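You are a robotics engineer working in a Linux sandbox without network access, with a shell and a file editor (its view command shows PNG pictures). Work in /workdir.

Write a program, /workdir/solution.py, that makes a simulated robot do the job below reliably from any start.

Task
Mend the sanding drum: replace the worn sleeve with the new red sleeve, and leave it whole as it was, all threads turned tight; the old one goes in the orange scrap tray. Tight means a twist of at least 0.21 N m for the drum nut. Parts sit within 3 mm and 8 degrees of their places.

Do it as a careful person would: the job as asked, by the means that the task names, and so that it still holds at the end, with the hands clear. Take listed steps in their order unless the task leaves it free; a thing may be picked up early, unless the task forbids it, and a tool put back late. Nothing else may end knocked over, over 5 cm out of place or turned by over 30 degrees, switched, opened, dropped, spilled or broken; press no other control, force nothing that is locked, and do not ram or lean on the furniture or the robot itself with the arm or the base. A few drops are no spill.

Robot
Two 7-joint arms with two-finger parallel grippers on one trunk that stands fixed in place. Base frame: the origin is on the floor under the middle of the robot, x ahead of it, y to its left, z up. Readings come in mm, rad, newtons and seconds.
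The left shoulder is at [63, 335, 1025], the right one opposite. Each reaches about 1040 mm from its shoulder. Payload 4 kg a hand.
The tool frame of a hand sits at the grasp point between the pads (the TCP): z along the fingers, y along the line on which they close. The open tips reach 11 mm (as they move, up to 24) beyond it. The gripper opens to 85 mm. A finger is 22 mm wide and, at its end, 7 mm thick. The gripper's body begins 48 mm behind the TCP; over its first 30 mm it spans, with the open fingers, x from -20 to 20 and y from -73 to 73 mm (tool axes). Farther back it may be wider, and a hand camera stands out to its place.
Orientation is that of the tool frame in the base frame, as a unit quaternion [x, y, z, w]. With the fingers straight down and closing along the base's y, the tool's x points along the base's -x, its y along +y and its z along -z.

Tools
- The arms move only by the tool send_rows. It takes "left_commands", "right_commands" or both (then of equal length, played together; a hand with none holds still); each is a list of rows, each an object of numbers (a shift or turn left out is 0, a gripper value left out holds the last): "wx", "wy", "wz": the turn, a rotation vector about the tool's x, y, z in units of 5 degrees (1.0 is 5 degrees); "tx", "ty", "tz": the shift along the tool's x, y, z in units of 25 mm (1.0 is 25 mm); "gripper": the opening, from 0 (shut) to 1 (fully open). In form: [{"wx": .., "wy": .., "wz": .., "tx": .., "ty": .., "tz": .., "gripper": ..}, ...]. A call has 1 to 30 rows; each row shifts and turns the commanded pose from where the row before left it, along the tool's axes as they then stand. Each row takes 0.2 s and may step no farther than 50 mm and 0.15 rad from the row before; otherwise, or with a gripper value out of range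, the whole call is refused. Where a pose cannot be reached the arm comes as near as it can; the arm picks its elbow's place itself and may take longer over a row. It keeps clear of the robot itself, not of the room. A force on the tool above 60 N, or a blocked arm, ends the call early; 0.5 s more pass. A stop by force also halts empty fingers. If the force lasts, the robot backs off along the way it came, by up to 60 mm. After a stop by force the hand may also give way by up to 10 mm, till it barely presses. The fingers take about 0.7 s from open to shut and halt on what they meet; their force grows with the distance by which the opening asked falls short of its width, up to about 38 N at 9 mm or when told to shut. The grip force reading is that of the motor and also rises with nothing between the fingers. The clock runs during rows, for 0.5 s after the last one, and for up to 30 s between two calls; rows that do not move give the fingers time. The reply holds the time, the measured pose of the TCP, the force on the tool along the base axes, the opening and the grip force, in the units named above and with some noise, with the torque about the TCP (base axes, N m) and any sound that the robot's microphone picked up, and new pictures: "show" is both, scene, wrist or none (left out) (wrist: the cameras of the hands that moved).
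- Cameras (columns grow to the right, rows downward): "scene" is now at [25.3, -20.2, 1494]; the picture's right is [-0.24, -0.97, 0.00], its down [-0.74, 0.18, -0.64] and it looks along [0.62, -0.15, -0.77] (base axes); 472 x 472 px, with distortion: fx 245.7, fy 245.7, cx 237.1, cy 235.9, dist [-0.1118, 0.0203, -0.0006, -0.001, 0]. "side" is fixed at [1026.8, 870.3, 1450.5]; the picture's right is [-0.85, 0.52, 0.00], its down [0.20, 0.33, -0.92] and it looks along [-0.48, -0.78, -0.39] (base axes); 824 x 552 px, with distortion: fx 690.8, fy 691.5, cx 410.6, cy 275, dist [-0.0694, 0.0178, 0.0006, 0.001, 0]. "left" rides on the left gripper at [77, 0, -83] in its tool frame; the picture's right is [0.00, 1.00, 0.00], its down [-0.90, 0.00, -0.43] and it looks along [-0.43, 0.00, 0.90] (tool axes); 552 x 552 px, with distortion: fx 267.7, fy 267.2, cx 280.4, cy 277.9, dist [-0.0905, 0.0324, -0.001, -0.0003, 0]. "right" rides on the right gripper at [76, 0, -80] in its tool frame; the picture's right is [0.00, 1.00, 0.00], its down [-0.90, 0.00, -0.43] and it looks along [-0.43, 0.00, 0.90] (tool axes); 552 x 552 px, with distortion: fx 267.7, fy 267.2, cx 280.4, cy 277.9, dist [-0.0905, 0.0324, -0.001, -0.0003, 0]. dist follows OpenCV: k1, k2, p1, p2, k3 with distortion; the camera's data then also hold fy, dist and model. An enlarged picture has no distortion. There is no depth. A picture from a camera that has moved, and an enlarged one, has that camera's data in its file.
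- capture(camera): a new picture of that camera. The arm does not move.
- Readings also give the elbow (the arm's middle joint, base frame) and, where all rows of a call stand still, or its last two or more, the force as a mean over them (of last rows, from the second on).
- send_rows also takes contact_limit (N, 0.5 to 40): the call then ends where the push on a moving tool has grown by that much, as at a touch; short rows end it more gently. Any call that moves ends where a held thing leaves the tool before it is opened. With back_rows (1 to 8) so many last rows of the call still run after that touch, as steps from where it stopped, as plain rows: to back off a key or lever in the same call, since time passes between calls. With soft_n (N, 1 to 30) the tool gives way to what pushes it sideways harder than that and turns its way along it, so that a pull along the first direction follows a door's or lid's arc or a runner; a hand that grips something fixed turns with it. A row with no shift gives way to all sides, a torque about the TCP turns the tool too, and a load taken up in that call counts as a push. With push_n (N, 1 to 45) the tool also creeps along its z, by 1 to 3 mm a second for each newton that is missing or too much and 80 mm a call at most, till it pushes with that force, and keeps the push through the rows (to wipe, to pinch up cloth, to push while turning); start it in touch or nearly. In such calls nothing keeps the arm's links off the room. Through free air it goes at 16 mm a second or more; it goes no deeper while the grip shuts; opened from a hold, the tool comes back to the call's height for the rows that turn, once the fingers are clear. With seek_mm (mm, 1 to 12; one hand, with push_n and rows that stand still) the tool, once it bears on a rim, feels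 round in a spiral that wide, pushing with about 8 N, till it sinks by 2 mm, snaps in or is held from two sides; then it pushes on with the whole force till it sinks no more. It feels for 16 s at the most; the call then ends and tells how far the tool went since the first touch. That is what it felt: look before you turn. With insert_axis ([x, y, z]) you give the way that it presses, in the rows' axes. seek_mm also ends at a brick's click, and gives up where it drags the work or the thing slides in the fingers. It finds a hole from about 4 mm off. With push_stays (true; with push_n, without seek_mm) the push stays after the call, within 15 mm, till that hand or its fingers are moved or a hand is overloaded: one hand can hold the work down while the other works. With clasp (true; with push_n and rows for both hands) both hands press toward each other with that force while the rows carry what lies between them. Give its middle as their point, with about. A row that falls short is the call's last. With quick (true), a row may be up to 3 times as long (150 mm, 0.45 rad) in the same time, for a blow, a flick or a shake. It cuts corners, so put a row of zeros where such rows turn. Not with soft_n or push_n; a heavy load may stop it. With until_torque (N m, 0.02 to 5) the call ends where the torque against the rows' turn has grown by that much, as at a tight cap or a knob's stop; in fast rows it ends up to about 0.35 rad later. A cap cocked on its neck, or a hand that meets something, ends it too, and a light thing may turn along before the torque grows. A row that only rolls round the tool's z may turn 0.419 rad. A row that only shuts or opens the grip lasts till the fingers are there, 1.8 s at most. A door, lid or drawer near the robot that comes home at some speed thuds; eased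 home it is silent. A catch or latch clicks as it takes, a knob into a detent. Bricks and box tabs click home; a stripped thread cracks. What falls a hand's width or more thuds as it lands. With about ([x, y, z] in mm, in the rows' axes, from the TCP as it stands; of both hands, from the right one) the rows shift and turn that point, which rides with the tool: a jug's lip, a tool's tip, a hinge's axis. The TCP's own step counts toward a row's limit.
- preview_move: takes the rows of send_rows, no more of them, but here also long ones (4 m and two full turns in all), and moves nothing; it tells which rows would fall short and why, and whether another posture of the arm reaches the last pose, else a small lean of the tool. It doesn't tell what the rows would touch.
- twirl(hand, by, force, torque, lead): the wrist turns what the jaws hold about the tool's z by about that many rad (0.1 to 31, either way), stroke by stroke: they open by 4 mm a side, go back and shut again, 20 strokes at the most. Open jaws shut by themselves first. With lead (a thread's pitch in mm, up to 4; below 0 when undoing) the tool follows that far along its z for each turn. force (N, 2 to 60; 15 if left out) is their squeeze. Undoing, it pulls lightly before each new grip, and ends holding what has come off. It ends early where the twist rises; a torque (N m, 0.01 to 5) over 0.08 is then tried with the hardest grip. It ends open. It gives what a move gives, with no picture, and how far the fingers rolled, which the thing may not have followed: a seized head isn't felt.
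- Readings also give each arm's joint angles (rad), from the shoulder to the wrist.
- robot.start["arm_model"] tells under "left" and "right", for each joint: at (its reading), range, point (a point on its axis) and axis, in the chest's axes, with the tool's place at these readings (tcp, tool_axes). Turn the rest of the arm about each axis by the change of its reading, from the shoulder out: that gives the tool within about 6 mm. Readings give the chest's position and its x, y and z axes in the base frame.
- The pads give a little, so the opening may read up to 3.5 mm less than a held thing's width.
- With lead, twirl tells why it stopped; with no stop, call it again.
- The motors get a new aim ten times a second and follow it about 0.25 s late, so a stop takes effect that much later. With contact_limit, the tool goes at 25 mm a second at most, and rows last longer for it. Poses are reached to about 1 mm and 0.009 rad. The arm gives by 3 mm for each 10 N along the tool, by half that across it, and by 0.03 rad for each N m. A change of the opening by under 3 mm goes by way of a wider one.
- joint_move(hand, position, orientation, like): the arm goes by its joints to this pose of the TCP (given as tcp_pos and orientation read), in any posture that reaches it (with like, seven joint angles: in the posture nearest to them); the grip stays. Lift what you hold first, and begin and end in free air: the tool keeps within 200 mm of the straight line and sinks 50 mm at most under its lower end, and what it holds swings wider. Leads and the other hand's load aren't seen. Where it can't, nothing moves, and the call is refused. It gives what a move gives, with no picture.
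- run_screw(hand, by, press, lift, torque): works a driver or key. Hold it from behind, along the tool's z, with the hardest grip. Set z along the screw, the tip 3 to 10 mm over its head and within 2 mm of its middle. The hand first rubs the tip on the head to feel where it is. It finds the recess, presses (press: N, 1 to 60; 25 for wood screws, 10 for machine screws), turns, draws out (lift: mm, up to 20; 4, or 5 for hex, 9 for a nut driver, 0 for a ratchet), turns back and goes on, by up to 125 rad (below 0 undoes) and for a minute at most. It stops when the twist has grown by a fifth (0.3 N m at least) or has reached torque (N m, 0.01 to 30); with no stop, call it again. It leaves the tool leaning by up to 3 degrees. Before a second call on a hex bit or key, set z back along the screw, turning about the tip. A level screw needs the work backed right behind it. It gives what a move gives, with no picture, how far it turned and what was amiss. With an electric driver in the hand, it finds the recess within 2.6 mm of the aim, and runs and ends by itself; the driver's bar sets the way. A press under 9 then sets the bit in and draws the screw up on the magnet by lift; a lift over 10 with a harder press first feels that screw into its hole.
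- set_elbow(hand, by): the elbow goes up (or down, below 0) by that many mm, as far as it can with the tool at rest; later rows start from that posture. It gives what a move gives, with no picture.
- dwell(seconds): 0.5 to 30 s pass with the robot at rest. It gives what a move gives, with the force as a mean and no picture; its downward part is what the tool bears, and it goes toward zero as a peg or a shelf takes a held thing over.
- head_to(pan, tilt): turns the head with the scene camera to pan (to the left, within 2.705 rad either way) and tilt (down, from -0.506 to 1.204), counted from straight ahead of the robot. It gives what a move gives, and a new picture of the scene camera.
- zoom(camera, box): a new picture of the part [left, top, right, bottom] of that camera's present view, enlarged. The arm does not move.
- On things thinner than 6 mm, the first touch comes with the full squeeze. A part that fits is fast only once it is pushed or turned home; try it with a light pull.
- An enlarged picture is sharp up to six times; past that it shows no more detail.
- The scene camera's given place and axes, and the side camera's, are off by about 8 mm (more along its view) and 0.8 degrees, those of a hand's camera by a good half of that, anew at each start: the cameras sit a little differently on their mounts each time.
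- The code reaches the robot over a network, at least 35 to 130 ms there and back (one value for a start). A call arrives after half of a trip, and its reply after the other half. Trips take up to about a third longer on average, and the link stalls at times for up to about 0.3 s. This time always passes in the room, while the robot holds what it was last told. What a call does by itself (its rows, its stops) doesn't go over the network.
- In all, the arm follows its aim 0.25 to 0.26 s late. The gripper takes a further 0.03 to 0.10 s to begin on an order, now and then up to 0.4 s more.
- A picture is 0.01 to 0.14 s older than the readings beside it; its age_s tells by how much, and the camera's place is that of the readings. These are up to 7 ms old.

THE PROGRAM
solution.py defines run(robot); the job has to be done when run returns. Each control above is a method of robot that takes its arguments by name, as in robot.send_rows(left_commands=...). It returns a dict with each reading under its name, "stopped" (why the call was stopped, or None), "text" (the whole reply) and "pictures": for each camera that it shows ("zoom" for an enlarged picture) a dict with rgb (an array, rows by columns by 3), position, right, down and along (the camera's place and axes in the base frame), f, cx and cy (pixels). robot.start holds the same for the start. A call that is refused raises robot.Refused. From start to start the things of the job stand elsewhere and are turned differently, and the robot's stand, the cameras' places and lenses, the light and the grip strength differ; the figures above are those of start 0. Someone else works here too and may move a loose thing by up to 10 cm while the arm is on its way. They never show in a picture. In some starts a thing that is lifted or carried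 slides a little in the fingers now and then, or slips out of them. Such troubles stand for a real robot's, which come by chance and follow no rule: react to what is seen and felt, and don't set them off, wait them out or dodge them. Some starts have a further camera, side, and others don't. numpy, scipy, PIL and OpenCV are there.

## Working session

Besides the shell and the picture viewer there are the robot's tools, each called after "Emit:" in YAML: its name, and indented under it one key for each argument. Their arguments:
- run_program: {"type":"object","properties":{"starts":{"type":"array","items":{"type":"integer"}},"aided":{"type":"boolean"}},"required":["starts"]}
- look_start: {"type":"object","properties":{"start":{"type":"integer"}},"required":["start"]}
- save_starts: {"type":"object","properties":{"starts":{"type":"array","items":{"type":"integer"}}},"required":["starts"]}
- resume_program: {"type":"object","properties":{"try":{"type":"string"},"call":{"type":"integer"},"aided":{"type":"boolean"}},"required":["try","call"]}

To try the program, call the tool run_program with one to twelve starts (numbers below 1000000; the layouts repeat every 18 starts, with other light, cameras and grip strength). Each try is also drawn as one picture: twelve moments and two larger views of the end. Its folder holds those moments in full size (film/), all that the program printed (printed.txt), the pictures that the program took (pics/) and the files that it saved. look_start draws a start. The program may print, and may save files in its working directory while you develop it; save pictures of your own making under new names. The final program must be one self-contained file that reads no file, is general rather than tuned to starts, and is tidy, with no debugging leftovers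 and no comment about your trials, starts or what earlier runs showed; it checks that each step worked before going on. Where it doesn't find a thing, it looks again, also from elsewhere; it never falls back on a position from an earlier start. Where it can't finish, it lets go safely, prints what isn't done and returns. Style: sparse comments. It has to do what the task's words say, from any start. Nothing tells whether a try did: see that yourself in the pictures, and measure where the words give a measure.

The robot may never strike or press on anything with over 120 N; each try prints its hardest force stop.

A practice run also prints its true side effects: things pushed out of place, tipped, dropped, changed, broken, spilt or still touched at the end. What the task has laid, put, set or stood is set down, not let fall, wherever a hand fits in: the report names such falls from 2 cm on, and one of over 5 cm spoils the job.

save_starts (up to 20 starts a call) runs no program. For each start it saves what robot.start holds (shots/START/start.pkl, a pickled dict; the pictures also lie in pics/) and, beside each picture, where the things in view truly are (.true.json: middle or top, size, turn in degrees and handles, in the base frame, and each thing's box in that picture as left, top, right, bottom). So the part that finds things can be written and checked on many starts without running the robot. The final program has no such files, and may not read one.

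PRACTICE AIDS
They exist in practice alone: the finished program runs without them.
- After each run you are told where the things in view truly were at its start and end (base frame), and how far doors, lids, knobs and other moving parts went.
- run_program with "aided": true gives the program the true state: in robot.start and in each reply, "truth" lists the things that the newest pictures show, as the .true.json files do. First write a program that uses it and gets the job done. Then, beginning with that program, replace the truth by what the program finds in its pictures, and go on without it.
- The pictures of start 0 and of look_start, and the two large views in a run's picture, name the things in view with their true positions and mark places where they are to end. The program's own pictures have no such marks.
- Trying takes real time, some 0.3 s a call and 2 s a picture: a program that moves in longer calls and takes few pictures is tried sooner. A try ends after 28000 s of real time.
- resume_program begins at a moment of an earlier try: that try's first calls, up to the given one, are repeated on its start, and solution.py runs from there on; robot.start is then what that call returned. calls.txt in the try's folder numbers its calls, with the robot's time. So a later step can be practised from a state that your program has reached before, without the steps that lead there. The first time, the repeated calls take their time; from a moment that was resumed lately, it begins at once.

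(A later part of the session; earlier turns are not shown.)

```bash
cd /workdir && ls && wc -l src/*.py keep/src_022/*.py && cat build.py && cat src/c_job.py
```

```text
build.py
ctx.py
ed.py
keep
keep_022.py
lib0.py
lib1.py
mont.py
off.py
pics
pm.py
pv.py
runs
seg.py
shots
slides.py
solution.py
src
start0
summ.py
t.png
t1.py
t2.py
t3.py
t4.py
t5.py
t6.py
truth.py
v
x_askew.py
x_askew_lib.py
x_bare.py
x_drop.py
x_prof.py
x_t.py
x_tight.py
x_tight2.py
   391 src/a_vision.py
   236 src/b_arm.py
   764 src/c_job.py
    84 src/z_dev.py
   324 keep/src_022/a_vision.py
   228 keep/src_022/b_arm.py
   674 keep/src_022/c_job.py
    84 keep/src_022/z_dev.py
  2785 total
import sys,re
s=''.join(open(f'src/{n}.py').read() for n in ('a_vision','b_arm','c_job'))
if 'final' in sys.argv:
    s=''.join(l for l in s.splitlines(True) if not re.match(r'\s*note\(',l))
else:
    s+=open('src/z_dev.py').read()
    for a in sys.argv[1:]: s+=open(a).read()
open('solution.py','w').write(s)
compile(s,'solution.py','exec')
print(len(s.splitlines()),'lines')


CRUISE = DRUM + 50  # of the TCP, so that the hand and its load pass over the drum
CLEAR = BLOCK + 8  # of the finger tips or a part's foot, over everything but the drum
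GOOD = 0.7  # share of a part's rims that must lie on edges in the picture
WHOLE = [RED, RING, YELLOW, PLATE, NUT]
SWINGS = (0, -2.1, -4.2)  # of the hand, for views from all around


class Job:
    def __init__(self, robot):
        self.robot, self.arm = robot, Arm(robot, "right")
        self.eye = Eye(self.arm)
        self.stack, self.loose, self.yaws, self.bumps = [WORN] + WHOLE[1:], {}, {}, []
        self.drum = self.tray = self.held = self.lost = self.grip_centre = self.grip_axis = None
        self.work_yaw = self.block_turn = self.nut_rise = 0.0
        self.tight = self.whole = False

    # Moving

    def level(self, height):
        return self.drum[2] + height

    def stack_height(self):
        return max([RED.seat] + [part.seat + part.height for part in self.stack])

    def check_grip(self):
        if self.held and not self.arm.holds(self.held):
            self.lost, self.held = self.held, None
            raise Trouble(f"the {self.lost.name} left the fingers")

    def move(self, point, yaw=None, **options):
        for _ in range(3):
            stopped = self.arm.go(point, yaw, **{"step": 20 if self.held else 35, **options})
            self.check_grip()
            if stopped != SHORT or np.linalg.norm(self.arm.read("ft_force")) > 5:
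                break
        if stopped:
            raise Trouble(f"a move ended early: {stopped}")

    def feel(self, point, step, limit=3):
        """Move toward point and tell whether something was met."""
        stopped = self.arm.go(point, lean=self.arm.lean, step=step, contact_limit=limit)
        self.check_grip()
        return stopped is not None

    def height_over(self, point):
        return max(CRUISE, point[2] - self.level(0) + 55)

    def rise(self):
        if self.arm.aim[2] < self.level(CRUISE) - 1:
            self.move(at(self.arm.aim, self.level(CRUISE)))

    def travel(self, point, yaw=None, height=CRUISE, **options):
        self.rise()
        yaw = self.yaws_near(self.arm.yaw, point)[0] if yaw is None else yaw
        self.move(at(point, self.level(height)), yaw, rest=1, **options)

    def unwind(self):
        arm = self.arm
        if self.drum is not None:
            arm.go(at(arm.aim, self.level(CRUISE + 100)), step=20)
        if self.drum is None or arm.place[2] > self.level(CRUISE + 70):
            arm.unwind(at((450, -100), arm.place[2]))
        self.check_grip()

    def yaws_near(self, yaw, point):
        """The yaws that the wrist allows over point, the nearest to yaw first."""
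        swing = np.diff([np.arctan2(*(p - self.arm.shoulder)[1::-1]) for p in (self.arm.aim, point)])[0]
        low, high = self.arm.yaw_range(0.3)
        yaws = low + (yaw - low + np.radians(np.arange(0, 360, 15))) % (2 * np.pi)
        yaws = yaws[(yaws > low + max(swing, 0)) & (yaws < high + min(swing, 0))]
        return yaws[np.argsort(np.abs(wrapped(yaws - yaw)) + 0.001 * np.abs(yaws - self.arm.yaw))]

    def obstacles(self, but):
        """Points on the upper edges of what stands on the board."""
        rims = (28, BLOCK + 25), (28, self.stack_height()), (23, CORE), (5, DRUM)
        found = [circle(self.drum + UP * height, radius) for radius, height in rims]
        found += [circle(top, part.width / 2) for part, top in self.loose.items() if part is not but]
        found += [square(self.drum + UP * BLOCK, BLOCK_SIDE, self.block_turn)]
        found += [square(self.tray[0], side, self.tray[1]) for side in (TRAY_SIDE - 8, TRAY_SIDE + 2)]
        return np.concatenate(found)

    def room(self, part, places, axes):
        """The least gap between the open hand and what stands around, with the TCP at each of places."""
        x, y, z = np.moveaxis((self.obstacles(part) - places[..., None, :]) @ axes, -1, 0)
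        gaps = [np.max([x0 - x, x - x1, np.abs(y) - half, 4 * (underside + z)], 0)
                for x0, x1, half, underside in hand_boxes(part.width + 14)]
        between = (np.abs(y) < part.width / 2 - 2) & (z > -40)
        return np.where(between, 99, np.min(gaps, 0)).min(-1)

    def righting(self, yaw):
        """A small lean that brings the held part nearer to level."""
        tilt = np.cross(hand_axes(yaw) @ self.grip_axis, UP) if self.held else np.zeros(3)
        return unit(tilt) * min(np.linalg.norm(tilt), 0.25) * (np.linalg.norm(tilt) > 0.04)

    def best_grip(self, part, top, axis=UP, leans=6):
        """A yaw that spans the part's level width, and a lean about the jaws' line that makes room."""
        wish = np.arctan2(axis[1], axis[0]) if axis[2] < 0.99 else self.yaws.get(part, self.work_yaw)
        yaws, over, found = self.yaws_near(wish, top), at(top, self.level(CRUISE)), []
        reach = self.arm.lean_to_reach(over)
        for yaw in yaws:
            jaws = hand_axes(yaw)[:, 1]
            bumps = sum(gap(top, place) < 8 and abs(jaws @ way) > 0.95 for place, way in self.bumps)
            for angle in 0.1 * np.arange(-leans, leans + 1):
                if angle and self.arm.stretch(over, reach + jaws * angle) > 0:
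                    continue
                axes = hand_axes(yaw, reach + jaws * angle)
                room = self.room(part, grip_place(part, top, axis, axes), axes)
                askew = np.arccos(min(abs(axes[:, 2] @ axis), 1)) + 8 * max(abs(jaws @ axis) - 0.1, 0)
                merit = 20 * min(room, 2) + min(room, 14) - 120 * askew - 30 * bumps - abs(yaw - yaws[0])
                found.append((merit, yaw, jaws * angle, room))
        note("best grip", part.name, best(found))
        return best(found)[1:3]

    # Looking

    def sight(self, rims, guess, half):
        view = self.eye.close(guess, half + 1.25 * max(rim[0] for rim in rims), self.held)
        return view, fit_rims(view, rims, spot_rims(view, rims, guess, half)[0][1])

    def range_drum(self, guess, half, spread):
        """The drum's top in a close view, its range taken from its size."""
        view = self.eye.close(guess, half + 34)
        tops = (view.place + (guess - view.place) * k for k in np.arange(1 - spread, 1 + spread, 0.025))
        top = best(spot_rims(view, DRUM_TOP, top, half)[0] for top in tops)[1]
        return view, fit_rims(view, DRUM_TOP, top, free=3)

    def find_drum(self):
        height = self.arm.aim[2]
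        for place in ((500, -50), (500, -330), (420, 120), (330, -50), (650, -200), (600, 50)):
            stand = at(place, height)
            self.move(stand, self.yaws_near(0.0, stand)[0], rest=1)
            top = spot_drum(self.eye.wide())
            if top is not None:
                _, fit = self.range_drum(top, 20, 0.22)
                if fit.match > GOOD:
                    return fit.top
        raise Trouble("the drum was not found")

    def measure_drum(self):
        """Calibrate the camera by views of the drum from all sides, and feel its height."""
        arm, eye = self.arm, self.eye
        top, eye.sightings = self.find_drum(), []
        self.move(top + UP * 110, self.yaws_near(0.0, top)[0])
        poses = [(0, 100), (38, 55), (0, 45)]
        for yaw in np.linspace(*sorted(arm.yaw_range(0.6), key=lambda end: abs(end - arm.yaw)), 3):
            arm.roll(yaw)
            for aside, height in poses:
                self.move(top + UP * height - hand_axes(yaw)[:, 0] * aside, rest=1)
                view, fit = self.range_drum(top, 16, 0.1)
                if fit.match > GOOD:
                    top = fit.top
                    eye.note(view, top)
            poses.reverse()
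        felt = False
        if len(eye.sightings) >= 6:
            top, misfit = eye.calibrate(top)
            self.move(top + UP * (tip_reach(0) + 32), width=0, rest=3)
            felt = self.feel(top + UP * (tip_reach(0) - 30), 1.5)
        if felt:
            top, misfit = eye.calibrate(top, arm.place[2] - tip_reach(0) + 0.4)
            note("calibrated", top, misfit, eye.mount, eye.bias)
        self.move(at(arm.aim, top[2] + 60))
        arm.fingers(85)
        if not felt or np.median(misfit) > 1:
            self.move(arm.aim + UP * 120, self.yaws_near(0.0, top)[0])
            raise Trouble("the drum could not be measured")
        self.drum = top - UP * DRUM
        self.work_yaw = self.yaws_near(0.0, self.drum)[0]

    def arbor_rims(self):
        if not self.stack:
            return STUD_TIP + ((27, RED.seat - STUD, 90),)
        part = self.stack[-1]
        top = part.seat + part.height
        if part is NUT:
            return (*((r, z + top + self.nut_rise - STUD, arc) for r, z, arc in NUT.rims),
                    (PLATE.rims[0][0], NUT.seat - STUD, 130))
        return STUD_TIP + tuple((r, top - STUD, arc) for r, _, arc in on_arbor(part).rims[:2])

    def find_arbor(self, aside, yaw=None):
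        """Stand beside the arbor, aside mm behind it in the tool's x, and measure its axis."""
        rims = self.arbor_rims()
        yaw = self.yaws_near(self.work_yaw, self.drum)[0] if yaw is None else yaw
        tip = self.drum + UP * STUD
        for attempt in range(4):
            self.travel(tip - hand_axes(yaw)[:, 0] * aside, yaw)
            view, fit = self.sight(rims, tip, 10)
            note("arbor rough", fit.top, fit.match)
            if NUT not in self.stack and fit.match > 0.55:
                fit = fit_rims(view, STUD_TIP, spot_rims(view, STUD_TIP, fit.top, 2.5)[0][1],
                               windows=(0.8, 0.5, 0.4))
            note("arbor", fit.top, fit.match)
            if fit.match > 0.6:
                self.drum = fit.top - UP * STUD
                return
            yaw = self.yaws_near(self.work_yaw - 0.8 * (attempt + 1), tip)[0]
            self.travel(tip, yaw, CRUISE + 60)
            score, seen = spot_rims(self.eye.wide(self.held), rims, tip, 130)[0]
            tip = seen if score > 0.5 else self.drum + UP * STUD
        raise Trouble("the arbor was not found")

    def outlooks(self, point):
        """Wide views of the place around point, one after another from new stands."""
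        for swing, aside in [(swing, 0) for swing in SWINGS] + [(k, 130) for k in (0, -3.1, -1.6, -4.7)]:
            yaw = self.yaws_near(swing, point)[0]
            stand = at(point + hand_axes(yaw)[:, 0] * aside, self.level(CRUISE + 80))
            while self.arm.stretch(stand) > 0:
                stand += 5 * unit(self.arm.shoulder - stand)
            self.rise()
            self.arm.go(stand, yaw, rest=1)
            self.check_grip()
            yield self.eye.wide(self.held)

    def in_tray(self, point):
        middle, angle = self.tray
        return np.abs((point - middle) @ turn(UP * angle))[:2].max() < TRAY_SIDE / 2

    def floors(self, point):
        return (TRAY_FLOOR,) if self.in_tray(point) else (0.0, TABLE)

    def sight_part(self, part, guess, half, floors=None):
        """The part's top, if it lies near guess. Its size tells on which of the floors it lies."""
        view, found = self.eye.close(guess, half + 0.65 * part.width, self.held), []
        for floor in floors or self.floors(guess):
            top = view.on_level(guess, self.level(floor + part.height))
            fit = fit_rims(view, part.rims, spot_rims(view, part.rims, top, half)[0][1])
            off = abs(fit_rims(view, part.rims, fit.top, free=3, windows=(1.0, 0.6)).top[2] - top[2])
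            note("sight", part.name, floor, fit.top, fit.match, off)
            if fit.match > GOOD and (floors or off < 7) and looks_like(view, part, fit.top):
                found.append((fit.match - 0.02 * off, fit.top))
        return best(found)[1] if found else None

    def follow(self, part, half):
        """Look at a loose part again."""
        top = self.sight_part(part, self.loose.pop(part), half)
        if top is None:
            self.lost = part
            raise Trouble(f"the {part.name} is not where it was")
        self.loose[part] = top
        return top

    def search(self, part):
        """Tell whether the part is found lying flat on the board, on the table or in the tray."""
        self.loose.pop(part, None)
        around = self.drum - [40, 0, 0]
        for view in self.outlooks(around):
            found = []
            for floor in (0, TABLE, TRAY_FLOOR):
                middle = at(around, self.level(floor + part.height))
                found += [(score, top) for score, top in spot_rims(view, part.rims, middle, 280, 30)
                          if score > 0.4 and looks_like(view, part, top) and gap(top, self.drum) > 40
                          and floor in self.floors(top)
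                          and all(gap(top, place) > 15 for place in self.loose.values())]
            for _, top in sorted(found, key=lambda candidate: -candidate[0])[:4]:
                top = self.sight_part(part, top, 12)
                if top is not None:
                    self.loose[part] = top
                    return True
        return False

    def poses(self, part, views, centres, step):
        """The likeliest poses in which the part could have come to rest: score, top and axis."""
        def allowed(places, axes):
            foot, away = places[:, 2] - part.drop(axes) - self.level(0), gap(places, self.drum)
            rests = (foot > TABLE - 4) & (foot < 8 + BLOCK * axes[:, 2] ** 4) & (away > 40)
            rests |= (foot > self.stack_height() - 4) & (away < 35)
            for other, top in self.loose.items():
                if other is not part:
                    rests &= np.linalg.norm(places - top + UP * other.height / 2, axis=1) > 7
            return rests

        for score, centre, axis in spot_poses(views, part, centres, step, allowed):
            faces = [(view, axis * np.sign((view.place - centre) @ axis)) for view in views]
            note("pose", part.name, score, centre, axis)
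            if any(looks_like(view, part, centre + way * part.height / 2, way) for view, way in faces):
                yield score, centre + axis * part.height / 2, axis

    def search_askew(self, part):
< truncated lines 338-453 >
..., self.arm.lean))

    def close_on(self, part, top, axis=UP):
        """Go down around the part with open fingers and shut them."""
        arm = self.arm
        goal = self.grip_place(part, top, axis)
        above = goal + UP * (part.depth + 4 + 30 * np.hypot(axis[0], axis[1]))
        if any(self.feel(arm.aim + point - arm.place, 5, 5) for point in (above, goal)):
            self.bumps.append((top, arm.axes[:, 1]))
            raise Trouble(f"the fingers met something beside the {part.name}")
        arm.home_in(goal, 1.0, 1, contact_limit=5)
        arm.fingers(0)
        note("grip", part.name, arm.place - goal, arm.read("width"), arm.read("ft_force"))
        if not arm.holds(part):
            arm.fingers(part.width + 14)
            self.bumps.append((top, arm.axes[:, 1]))
            raise Trouble(f"the {part.name} was not gripped")

    def take_hold(self, part, top, axis=UP):
        arm = self.arm
        self.held, self.lost = part, None
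        self.loose.pop(part, None)
        if part in self.stack:
            self.stack.remove(part)
        self.grip_centre = (top - axis * part.height / 2 - arm.place) @ arm.axes * [1, 0, 1]
        self.grip_axis = unit(axis @ arm.axes * [1, 0, 1]) * -np.sign(axis @ arm.axes[:, 2])

    def let_go(self):
        part, self.held = self.held, None
        self.arm.fingers(part.width + 14)

    def hover(self, part, top, axis=UP):
        """Stand over the part, turned for the grip; gives the lean that the grip needs."""
        yaw, lean = self.best_grip(part, top, axis)
        self.travel(top, yaw, self.height_over(top), width=part.width + 14)
        return lean

    def grasp(self, part, top, axis, lean):
        arm = self.arm
        if lean.any():
            self.move(arm.aim, lean=arm.lean + lean, rest=1)
        self.close_on(part, top, axis)
        self.take_hold(part, top, axis)
        if self.feel(arm.aim + UP * (50 if lean.any() else 12), 5, 10):
            self.let_go()
            self.lost = part
            raise Trouble(f"the {part.name} is wedged")

    def pick(self, part):
        for _ in range(2):
            known = self.loose[part]
            lean = self.hover(part, known)
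            top = self.follow(part, 20)
            if gap(top, known) < 5:
                break
        if not lean.any():
            self.move(at(top, max(self.level(CLEAR), top[2] + 12) + tip_reach(part.width)), rest=1)
            top = self.follow(part, 8)
        self.grasp(part, top, UP, lean)

    def pull_off(self, part):
        """Draw the topmost part off the arbor."""
        self.find_arbor(0)
        top = self.drum + UP * (part.seat + part.height)
        self.move(top + UP * (tip_reach(part.width) + 12), width=part.width + 14, rest=2)
        self.close_on(part, top)
        self.take_hold(part, top)
        if not self.lift_off():
            raise Trouble(f"the {part.name} sticks on the arbor")

    def lift_off(self):
        """Lift the held part clear of its bore; if it sticks, leave it on the arbor."""
        part, start = self.held, self.arm.aim
        if not self.feel(start + UP * (part.entry + 3 - part.seat), 4, 6):
            return True
        self.feel(start, 4, 6)
        self.let_go()
        self.stack.append(part)
        return False

    def fetch(self, part):
        if part in self.loose:
            self.pick(part)
        elif part in self.stack:
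            self.unscrew() if part is NUT else self.pull_off(part)

    def set_down(self, spot, yaw):
        """Stand the held part on spot, by touch, since it may have slid in the fingers."""
        part, arm = self.held, self.arm
        self.travel(spot, yaw)
        top = spot + UP * part.height
        lean = arm.lean_to_reach(top + UP * 10)
        if arm.stretch(top + UP * 10, self.righting(yaw)) < 0:
            lean = self.righting(yaw)
        axes = hand_axes(yaw, lean)
        goal = spot + UP * part.drop(axes @ self.grip_axis) - axes @ self.grip_centre
        self.move(goal + UP * (CLEAR + 6), lean=lean)
        if self.feel(goal + UP * (part.depth + 2), 5, 4):
            raise Trouble(f"the place for the {part.name} is not free")
        if not self.feel(goal - UP * (part.height + 5), 1.2):
            raise Trouble(f"the {part.name} found nothing to stand on")
        note("set down", part.name, arm.place - goal)
        self.let_go()
        self.loose[part], self.yaws[part] = top, yaw
        self.move(at(arm.aim, goal[2] + CLEAR + 6), lean=lean, rest=1)
        self.follow(part, 22)

    def slide_on(self):
        """Lower the held part onto the arbor till it sits; tells how far off the expected height."""
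        part, arm, level = self.held, self.arm, np.zeros(3)
        self.find_arbor(38)
        if np.hypot(*self.grip_axis[:2]) < 0.06:
            foot = hand_axes(arm.yaw) @ self.grip_centre - UP * part.height / 2
            seat = self.level(part.seat + THREAD * (part is NUT)) - foot[2]
            # The jaws centre the part, so its place is in doubt only along the tool's x.
            for aside in (0, 1.5, -1.5, 3, -3):
                mouth = self.drum + UP * part.entry - foot + hand_axes(arm.yaw)[:, 0] * aside
                self.move(at(mouth if aside == 0 else arm.aim, max(arm.aim[2], mouth[2] + 14)), lean=level)
                self.move(mouth + UP * 14, lean=level, step=10, rest=1)
                self.feel(arm.aim + mouth + UP * 3 - arm.place, 3)
                note("over", aside, arm.place - mouth)
                if self.sink(mouth, seat):
                    return arm.place[2] - seat
        self.park(part)
        raise Trouble(f"the {part.name} does not go onto the arbor as it is held")

    def sink(self, mouth, seat):
        arm = self.arm
        error = (mouth - arm.place) * [1, 1, 0]
        for limit in (3, 4, 6):
            for z, step in ((mouth[2] - 3, 1.2), (seat + 5, 4), (seat - 22, 1.2)):
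                if arm.aim[2] > z + 0.5:
                    met, error = self.feel(at(arm.aim + error, z), step, limit), 0
                    if met:
                        break
            note("seated", self.held.name, arm.place - at(mouth, seat), arm.read("ft_force"))
            if arm.place[2] < seat + 2.2:
                return True
        return self.held is not NUT and arm.place[2] < seat + 8

    # The nut

    def nut_top(self):
        return self.drum + UP * (DRUM + self.nut_rise)

    def nut_is_caught(self):
        """Tell by a light pull whether the thread holds the nut."""
        arm = self.arm
        before = arm.place[2]
        arm.shift(UP * 2, rest=3)
        note("pull", arm.place[2] - before, arm.read("ft_force")[2])
        caught = arm.place[2] - before < 0.6 or arm.read("ft_force")[2] < -3.5
        arm.shift(-UP * 2)
        return caught

    def regrip_nut(self, yaw):
        arm = self.arm
        arm.fingers(NUT.width + 9)
        goal = self.grip_place(NUT, self.nut_top())
        arm.roll(yaw, goal[2] - arm.place[2])
        arm.home_in(goal, 1.0, 1)
        arm.fingers(0)
        note("regrip", arm.place - goal, arm.read("ft_force"))
        if not arm.holds(NUT):
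            arm.fingers(NUT.width + 14)
            self.lost = self.stack.pop()
            raise Trouble("the nut is no longer on the arbor")

    def stroke(self, yaw, torque, pivot=np.zeros(3)):
        """Turn the gripped nut to yaw along its thread; tells whether the twist stopped it."""
        arm, before = self.arm, self.arm.yaw
        stopped = arm.roll(yaw, PITCH * (yaw - before) / (2 * np.pi), pivot, until_torque=torque)
        self.nut_rise = float(np.clip(self.nut_rise + PITCH * (arm.yaw - before) / (2 * np.pi), 0, THREAD))
        note("stroke", (stopped or "")[:60], self.nut_rise, arm.read("ft_force"), arm.read("moment"))
        return stopped is not None

    def unscrew(self):
        arm = self.arm
        self.tight = False
        self.find_arbor(0, arm.yaw)
        low, high = arm.yaw_range(0.2)
        arm.roll(low)
        self.move(self.nut_top() + UP * (tip_reach(NUT.width) + 12), width=NUT.width + 14, rest=2)
        self.close_on(NUT, self.nut_top())
        for _ in range(14):
            self.stroke(high, 0.4)
            if self.nut_rise > THREAD - 2 and not self.nut_is_caught():
                self.take_hold(NUT, self.nut_top())
                if self.lift_off():
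                    return
            self.regrip_nut(low)
        arm.fingers(NUT.width + 14)
        raise Trouble("the nut does not come off")

    def start_nut(self):
        """Set the nut on the stud and give it its first turn."""
        arm = self.arm
        self.fetch(NUT)
        off = self.slide_on()
        low, high = arm.yaw_range(0.2)
        pivot = arm.axes.T @ (self.drum - arm.place) * [1, 1, 0]
        pivot, self.nut_rise = pivot * (np.linalg.norm(pivot) > 1.2), THREAD
        arm.shift(-UP * 0.5)
        arm.roll(high, 0, pivot, until_torque=0.2)
        self.stroke(low, 0.14, pivot)
        self.check_grip()
        if not self.nut_is_caught():
            self.nut_rise = THREAD
            if off < -1.5 and self.lift_off():
                self.park(NUT)
                raise Trouble("the nut has slid in the fingers and missed the thread")
        self.held, self.stack = None, list(WHOLE)

    def run_down(self):
        """Turn the nut down the thread to the plate."""
        low, high = self.arm.yaw_range(0.2)
        for _ in range(14):
            self.regrip_nut(high)
            if self.stroke(low, 0.14) and self.nut_rise < 1.3 * PITCH:
                self.nut_rise = 0.0
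                return
            if self.nut_rise > THREAD - 1.5 * PITCH and not self.nut_is_caught():
                self.nut_rise = THREAD
        self.arm.fingers(NUT.width + 14)
        raise Trouble("the nut does not run down to the plate")

    def twist_reaches(self, torque):
        arm = self.arm
        arm.fingers(NUT.width + 9)
        arm.roll(np.mean(arm.yaw_range(0)))
        arm.home_in(self.grip_place(NUT, self.nut_top()), 1.0, 1)
        arm.reply = self.robot.twirl(hand=arm.side, by=4.0, force=60, torque=torque, lead=PITCH)
        arm.take_over()
        note("twirl", torque, arm.reply["stopped"], arm.reply.get("fingers rolled"))
        return "torque asked" in (arm.reply["stopped"] or "")

    def tighten(self):
        """Turn till the twist is well over the one asked, then once more; longer strokes drag the board."""
        if not any(self.twist_reaches(TIGHT * margin) for margin in (1.45, 1.3, 1.15)):
            raise Trouble("the nut does not get tight")
        self.regrip_nut(np.mean(self.arm.yaw_range(0)) + 0.8)
        self.arm.roll(self.arm.yaw - 1.6)
        note("last stroke", self.arm.read("moment"))
        self.arm.fingers(NUT.width + 14)
        self.tight = True

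    # The steps

    def clear_other_hand(self):
        other = Arm(self.robot, "left")
        out = other.aim - other.shoulder
        swing = max(0.35 - np.arctan2(out[1], out[0]), 0)
        other.go(other.shoulder + turn(UP * swing) @ out, other.yaw + swing)
        self.arm.reply = other.reply

    def survey(self):
        self.find_tray()
        if not self.search(RED):
            raise Trouble("the red sleeve was not found")

    def park(self, part):
        spot, yaw = self.find_spot(part)
        self.fetch(part)
        self.set_down(spot, yaw)

    def scrap(self):
        self.fetch(WORN)
        self.travel(self.tray[0] - hand_axes(self.arm.yaw)[:, 0] * 30)
        if not self.see_tray(self.eye.wide(WORN)):
            self.find_tray()
        spot = at(self.tray[0], self.level(TRAY_FLOOR))
        self.set_down(spot, self.best_grip(WORN, spot + UP * WORN.height, leans=0)[0])

    def put_on(self, part):
        if part in self.stack:
            return
        self.fetch(part)
        off = self.slide_on()
        self.let_go()
        if abs(off) < 2.2:
            self.stack.append(part)
        else:
            self.lost = part
            self.find_lost()
        if part not in self.stack:
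            raise Trouble(f"the {part.name} does not sit on the arbor")

    def fasten(self):
        self.start_nut()
        self.run_down()
        self.tighten()

    def inspect(self):
        self.find_arbor(-40)
        view = self.eye.close(self.drum + UP * YELLOW.seat, 65)
        fit = fit_rims(view, DRUM_TOP, self.drum + UP * DRUM)
        bands = [band_shows(view, part, self.drum, 0.15) for part in (RED, RING, YELLOW)]
        note("inspect", fit.top - self.drum, fit.match, bands)
        self.whole = fit.match > GOOD and min(bands) > 0.3
        if not self.whole:
            raise Trouble("the drum does not look whole")

    def check_scrap(self):
        self.find_tray()
        if WORN in self.loose and self.sight_part(WORN, self.loose[WORN], 12) is None:
            self.lost = WORN
            self.find_lost()
        if not self.scrapped():
            self.scrap()

    def scrapped(self):
        return WORN in self.loose and self.in_tray(self.loose[WORN])

    def persist(self, step, *parts, tries=6):
        for left in reversed(range(tries)):
            try:
                if self.arm.cramped():
                    self.unwind()
                if self.lost:
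                    self.find_lost()
                return step(*parts)
            except Trouble as trouble:
                note("TROUBLE", trouble)
                if not left:
                    raise
                print(f"Trying again: {trouble}.")

    def mend(self):
        self.clear_other_hand()
        self.unwind()
        self.persist(self.measure_drum, tries=3)
        self.persist(self.survey, tries=2)
        for part in WHOLE[:0:-1]:
            self.persist(self.park, part)
        self.persist(self.scrap)
        for part in WHOLE[:-1]:
            self.persist(self.put_on, part)
        self.persist(self.fasten)
        self.persist(self.check_scrap, tries=3)
        self.persist(self.inspect, tries=2)

    def withdraw(self):
        """Stand down whatever is still held, and take the hand away."""
        if self.held:
            try:
                self.park(self.held)
            except Trouble:
                if self.held:
                    self.feel(at(self.arm.aim, self.level(TABLE)), 4, 4)
                    self.let_go()
        if self.drum is not None:
            self.travel(self.arm.aim, height=CRUISE + 80)

    def undone(self):
        return [text for text, done in (
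            ("the worn sleeve is not in the tray", self.scrapped()),
            ("the drum is not seen whole with the red sleeve", self.whole),
            ("the nut is not tightened", self.tight)) if not done]


def run(robot):
    job = Job(robot)
    for step in (job.mend, job.withdraw):
        try:
            step()
        except (Trouble, robot.Refused) as trouble:
            print(f"Stopped: {trouble}.")
    undone = job.undone()
    print(f"Not done: {'; '.join(undone)}." if undone else "The drum is mended.")
```

```bash
cd /workdir && sed -n 255,385p src/c_job.py
```

```text
                          and all(gap(top, place) > 15 for place in self.loose.values())]
            for _, top in sorted(found, key=lambda candidate: -candidate[0])[:4]:
                top = self.sight_part(part, top, 12)
                if top is not None:
                    self.loose[part] = top
                    return True
        return False

    def poses(self, part, views, centres, step):
        """The likeliest poses in which the part could have come to rest: score, top and axis."""
        def allowed(places, axes):
            foot, away = places[:, 2] - part.drop(axes) - self.level(0), gap(places, self.drum)
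            rests = (foot > TABLE - 4) & (foot < 8 + BLOCK * axes[:, 2] ** 4) & (away > 40)
            rests |= (foot > self.stack_height() - 4) & (away < 35)
            for other, top in self.loose.items():
                if other is not part:
                    rests &= np.linalg.norm(places - top + UP * other.height / 2, axis=1) > 7
            return rests

        for score, centre, axis in spot_poses(views, part, centres, step, allowed):
            faces = [(view, axis * np.sign((view.place - centre) @ axis)) for view in views]
            note("pose", part.name, score, centre, axis)
            if any(looks_like(view, part, centre + way * part.height / 2, way) for view, way in faces):
                yield score, centre + axis * part.height / 2, axis

    def search_askew(self, part):
        """Places where the part may lie tilted."""
        views = list(islice(self.outlooks(self.drum - [40, 0, 0]), len(SWINGS)))
        centres = np.r_[scatter(self.drum + [-30, 0, 20], [190, 190, 24], 600000),
                        scatter(self.drum + UP * 90, [35, 35, 45], 40000)]
        found = islice(self.poses(part, views, centres, 1.5), 4)
        return [top - axis * part.height / 2 for score, top, axis in found if score > 0.25]

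    def sight_askew(self, part, guess):
        """The part's top and axis, if it lies near guess in whatever way."""
        views = []
        for yaw in sorted(self.yaws_near(swing, guess)[0] for swing in SWINGS):
            self.travel(guess, yaw, self.height_over(guess))
            views.append(self.eye.close(guess, 60))
        score, *pose = next(self.poses(part, views, scatter(guess, 16, 40000), 0.6), [0])
        return pose if score > 0.38 else None

    def sight_on_arbor(self, part, foot, half):
        return self.sight_part(part, self.drum + UP * (foot + part.height), half, [foot])

    def find_on_arbor(self, part):
        """Tell whether the part sits on the arbor or lies on top of it."""
        if part is NUT:
            looks = (NUT, NUT.seat + THREAD, 2), (NUT, NUT.seat, 22)
        elif part is PLATE:
            looks = [(PLATE, PLATE.seat, 2)] if self.sight_on_arbor(YELLOW, YELLOW.seat, 2) is None else []
        else:
            looks = (on_arbor(part), part.seat, 2), (part, CORE, 20)
        for look, foot, half in looks:
            top = self.sight_on_arbor(look, foot, half)
            if top is None:
                continue
            if gap(top, self.drum) < 4 and foot != CORE:
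                self.stack.append(part)
                self.nut_rise = foot - part.seat
            else:
                self.loose[part] = top
            return True
        return False

    def on_the_arbor(self, part):
        for swing in SWINGS[:2]:
            self.travel(self.drum, self.yaws_near(self.work_yaw + swing, self.drum)[0], width=85)
            self.arm.send([{}] * 6)
            if self.find_on_arbor(part):
                return True
        return False

    def find_lost(self):
        """Look for the part that has got away, on the arbor first. If it lies askew, lay it flat."""
        part = self.lost
        flat = self.on_the_arbor(part) or self.search(part)
        if part not in self.stack:
            for guess in [self.loose[part] - UP * part.height / 2] if flat else self.search_askew(part):
                pose = self.sight_askew(part, guess)
                if pose and not (flat and pose[1][2] > 0.993 and abs(pose[0][2] - self.loose[part][2]) < 4):
                    self.grasp(part, *pose, self.hover(part, *pose))
                    self.park(part)
                    break
        note("found", part.name, self.loose.get(part))
        if part not in self.stack and part not in self.loose:
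            raise Trouble(f"the {part.name} was not found")
        self.lost = None

    def see_tray(self, view):
        around = self.drum if self.tray is None else self.tray[0]
        score, *tray = spot_tray(view, at(around, self.level(TRAY_RIM)), 200)
        note("tray", score, tray)
        if score > 0.65:
            self.tray, self.block_turn = tray, board_turn(view, self.drum)
        return score > 0.65

    def find_tray(self):
        if not any(map(self.see_tray, self.outlooks(self.drum if self.tray is None else self.tray[0]))):
            raise Trouble("the scrap tray was not found")

    def free_spot(self, view, part):
        """A bare place on the board that spares room for more parts, with the hand's yaw there."""
        grid, bare = bare_board(view, self.drum)
        for other, top in self.loose.items():
            if other is not part:
                bare = np.minimum(bare, gap(grid, top) - other.width / 2)
        usable = (bare > part.width / 2 + 4) & (self.arm.stretch(grid + UP * 50) < -5)
        cells = 3 * np.argwhere(usable[::3, ::3])
        if not len(cells):
            return None
        spots = grid[tuple(cells.T)]
        yaws = self.yaws_near(self.work_yaw, self.drum)[:19]
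        places = grip_place(part, spots + UP * part.height, UP, hand_axes(0))
        rooms = np.array([self.room(part, places, hand_axes(yaw, self.righting(yaw))) for yaw in yaws])
        merit = 2.5 * np.minimum(rooms, 14) - 3 * np.abs(yaws - yaws[0])[:, None]
        for row, yaw in zip(merit, yaws):
            jaw = np.round(hand_axes(yaw)[:2, 1] * (part.width / 2 + 12) / 2).astype(int)
            row += 0.5 * np.min([bare[tuple(np.clip(cells + k * jaw, 0, len(bare) - 1).T)].clip(0, 14)
                                 for k in (-1, 1)], 0)
        merit += 0.5 * np.minimum(bare[tuple(cells.T)], part.width / 2 + 14)
        wide = spots[(rooms.max(0) > 4) & (bare[tuple(cells.T)] > RING.width / 2 + 4)]
        if len(wide):
            merit += 40 * np.mean(np.linalg.norm(spots[:, None] - wide, axis=-1) > part.width / 2 + 50, axis=1)
        if RED in self.loose and part is not RED:
            merit -= 0.4 * np.maximum(90 - gap(spots, self.loose[RED]), 0)
        merit[rooms < 3] = -np.inf
        which, where = np.unravel_index(merit.argmax(), merit.shape)
        note("spot", part.name, merit.max(), spots[where], yaws[which], rooms[which, where])
        return (spots[where], yaws[which]) if np.isfinite(merit.max()) else None
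```

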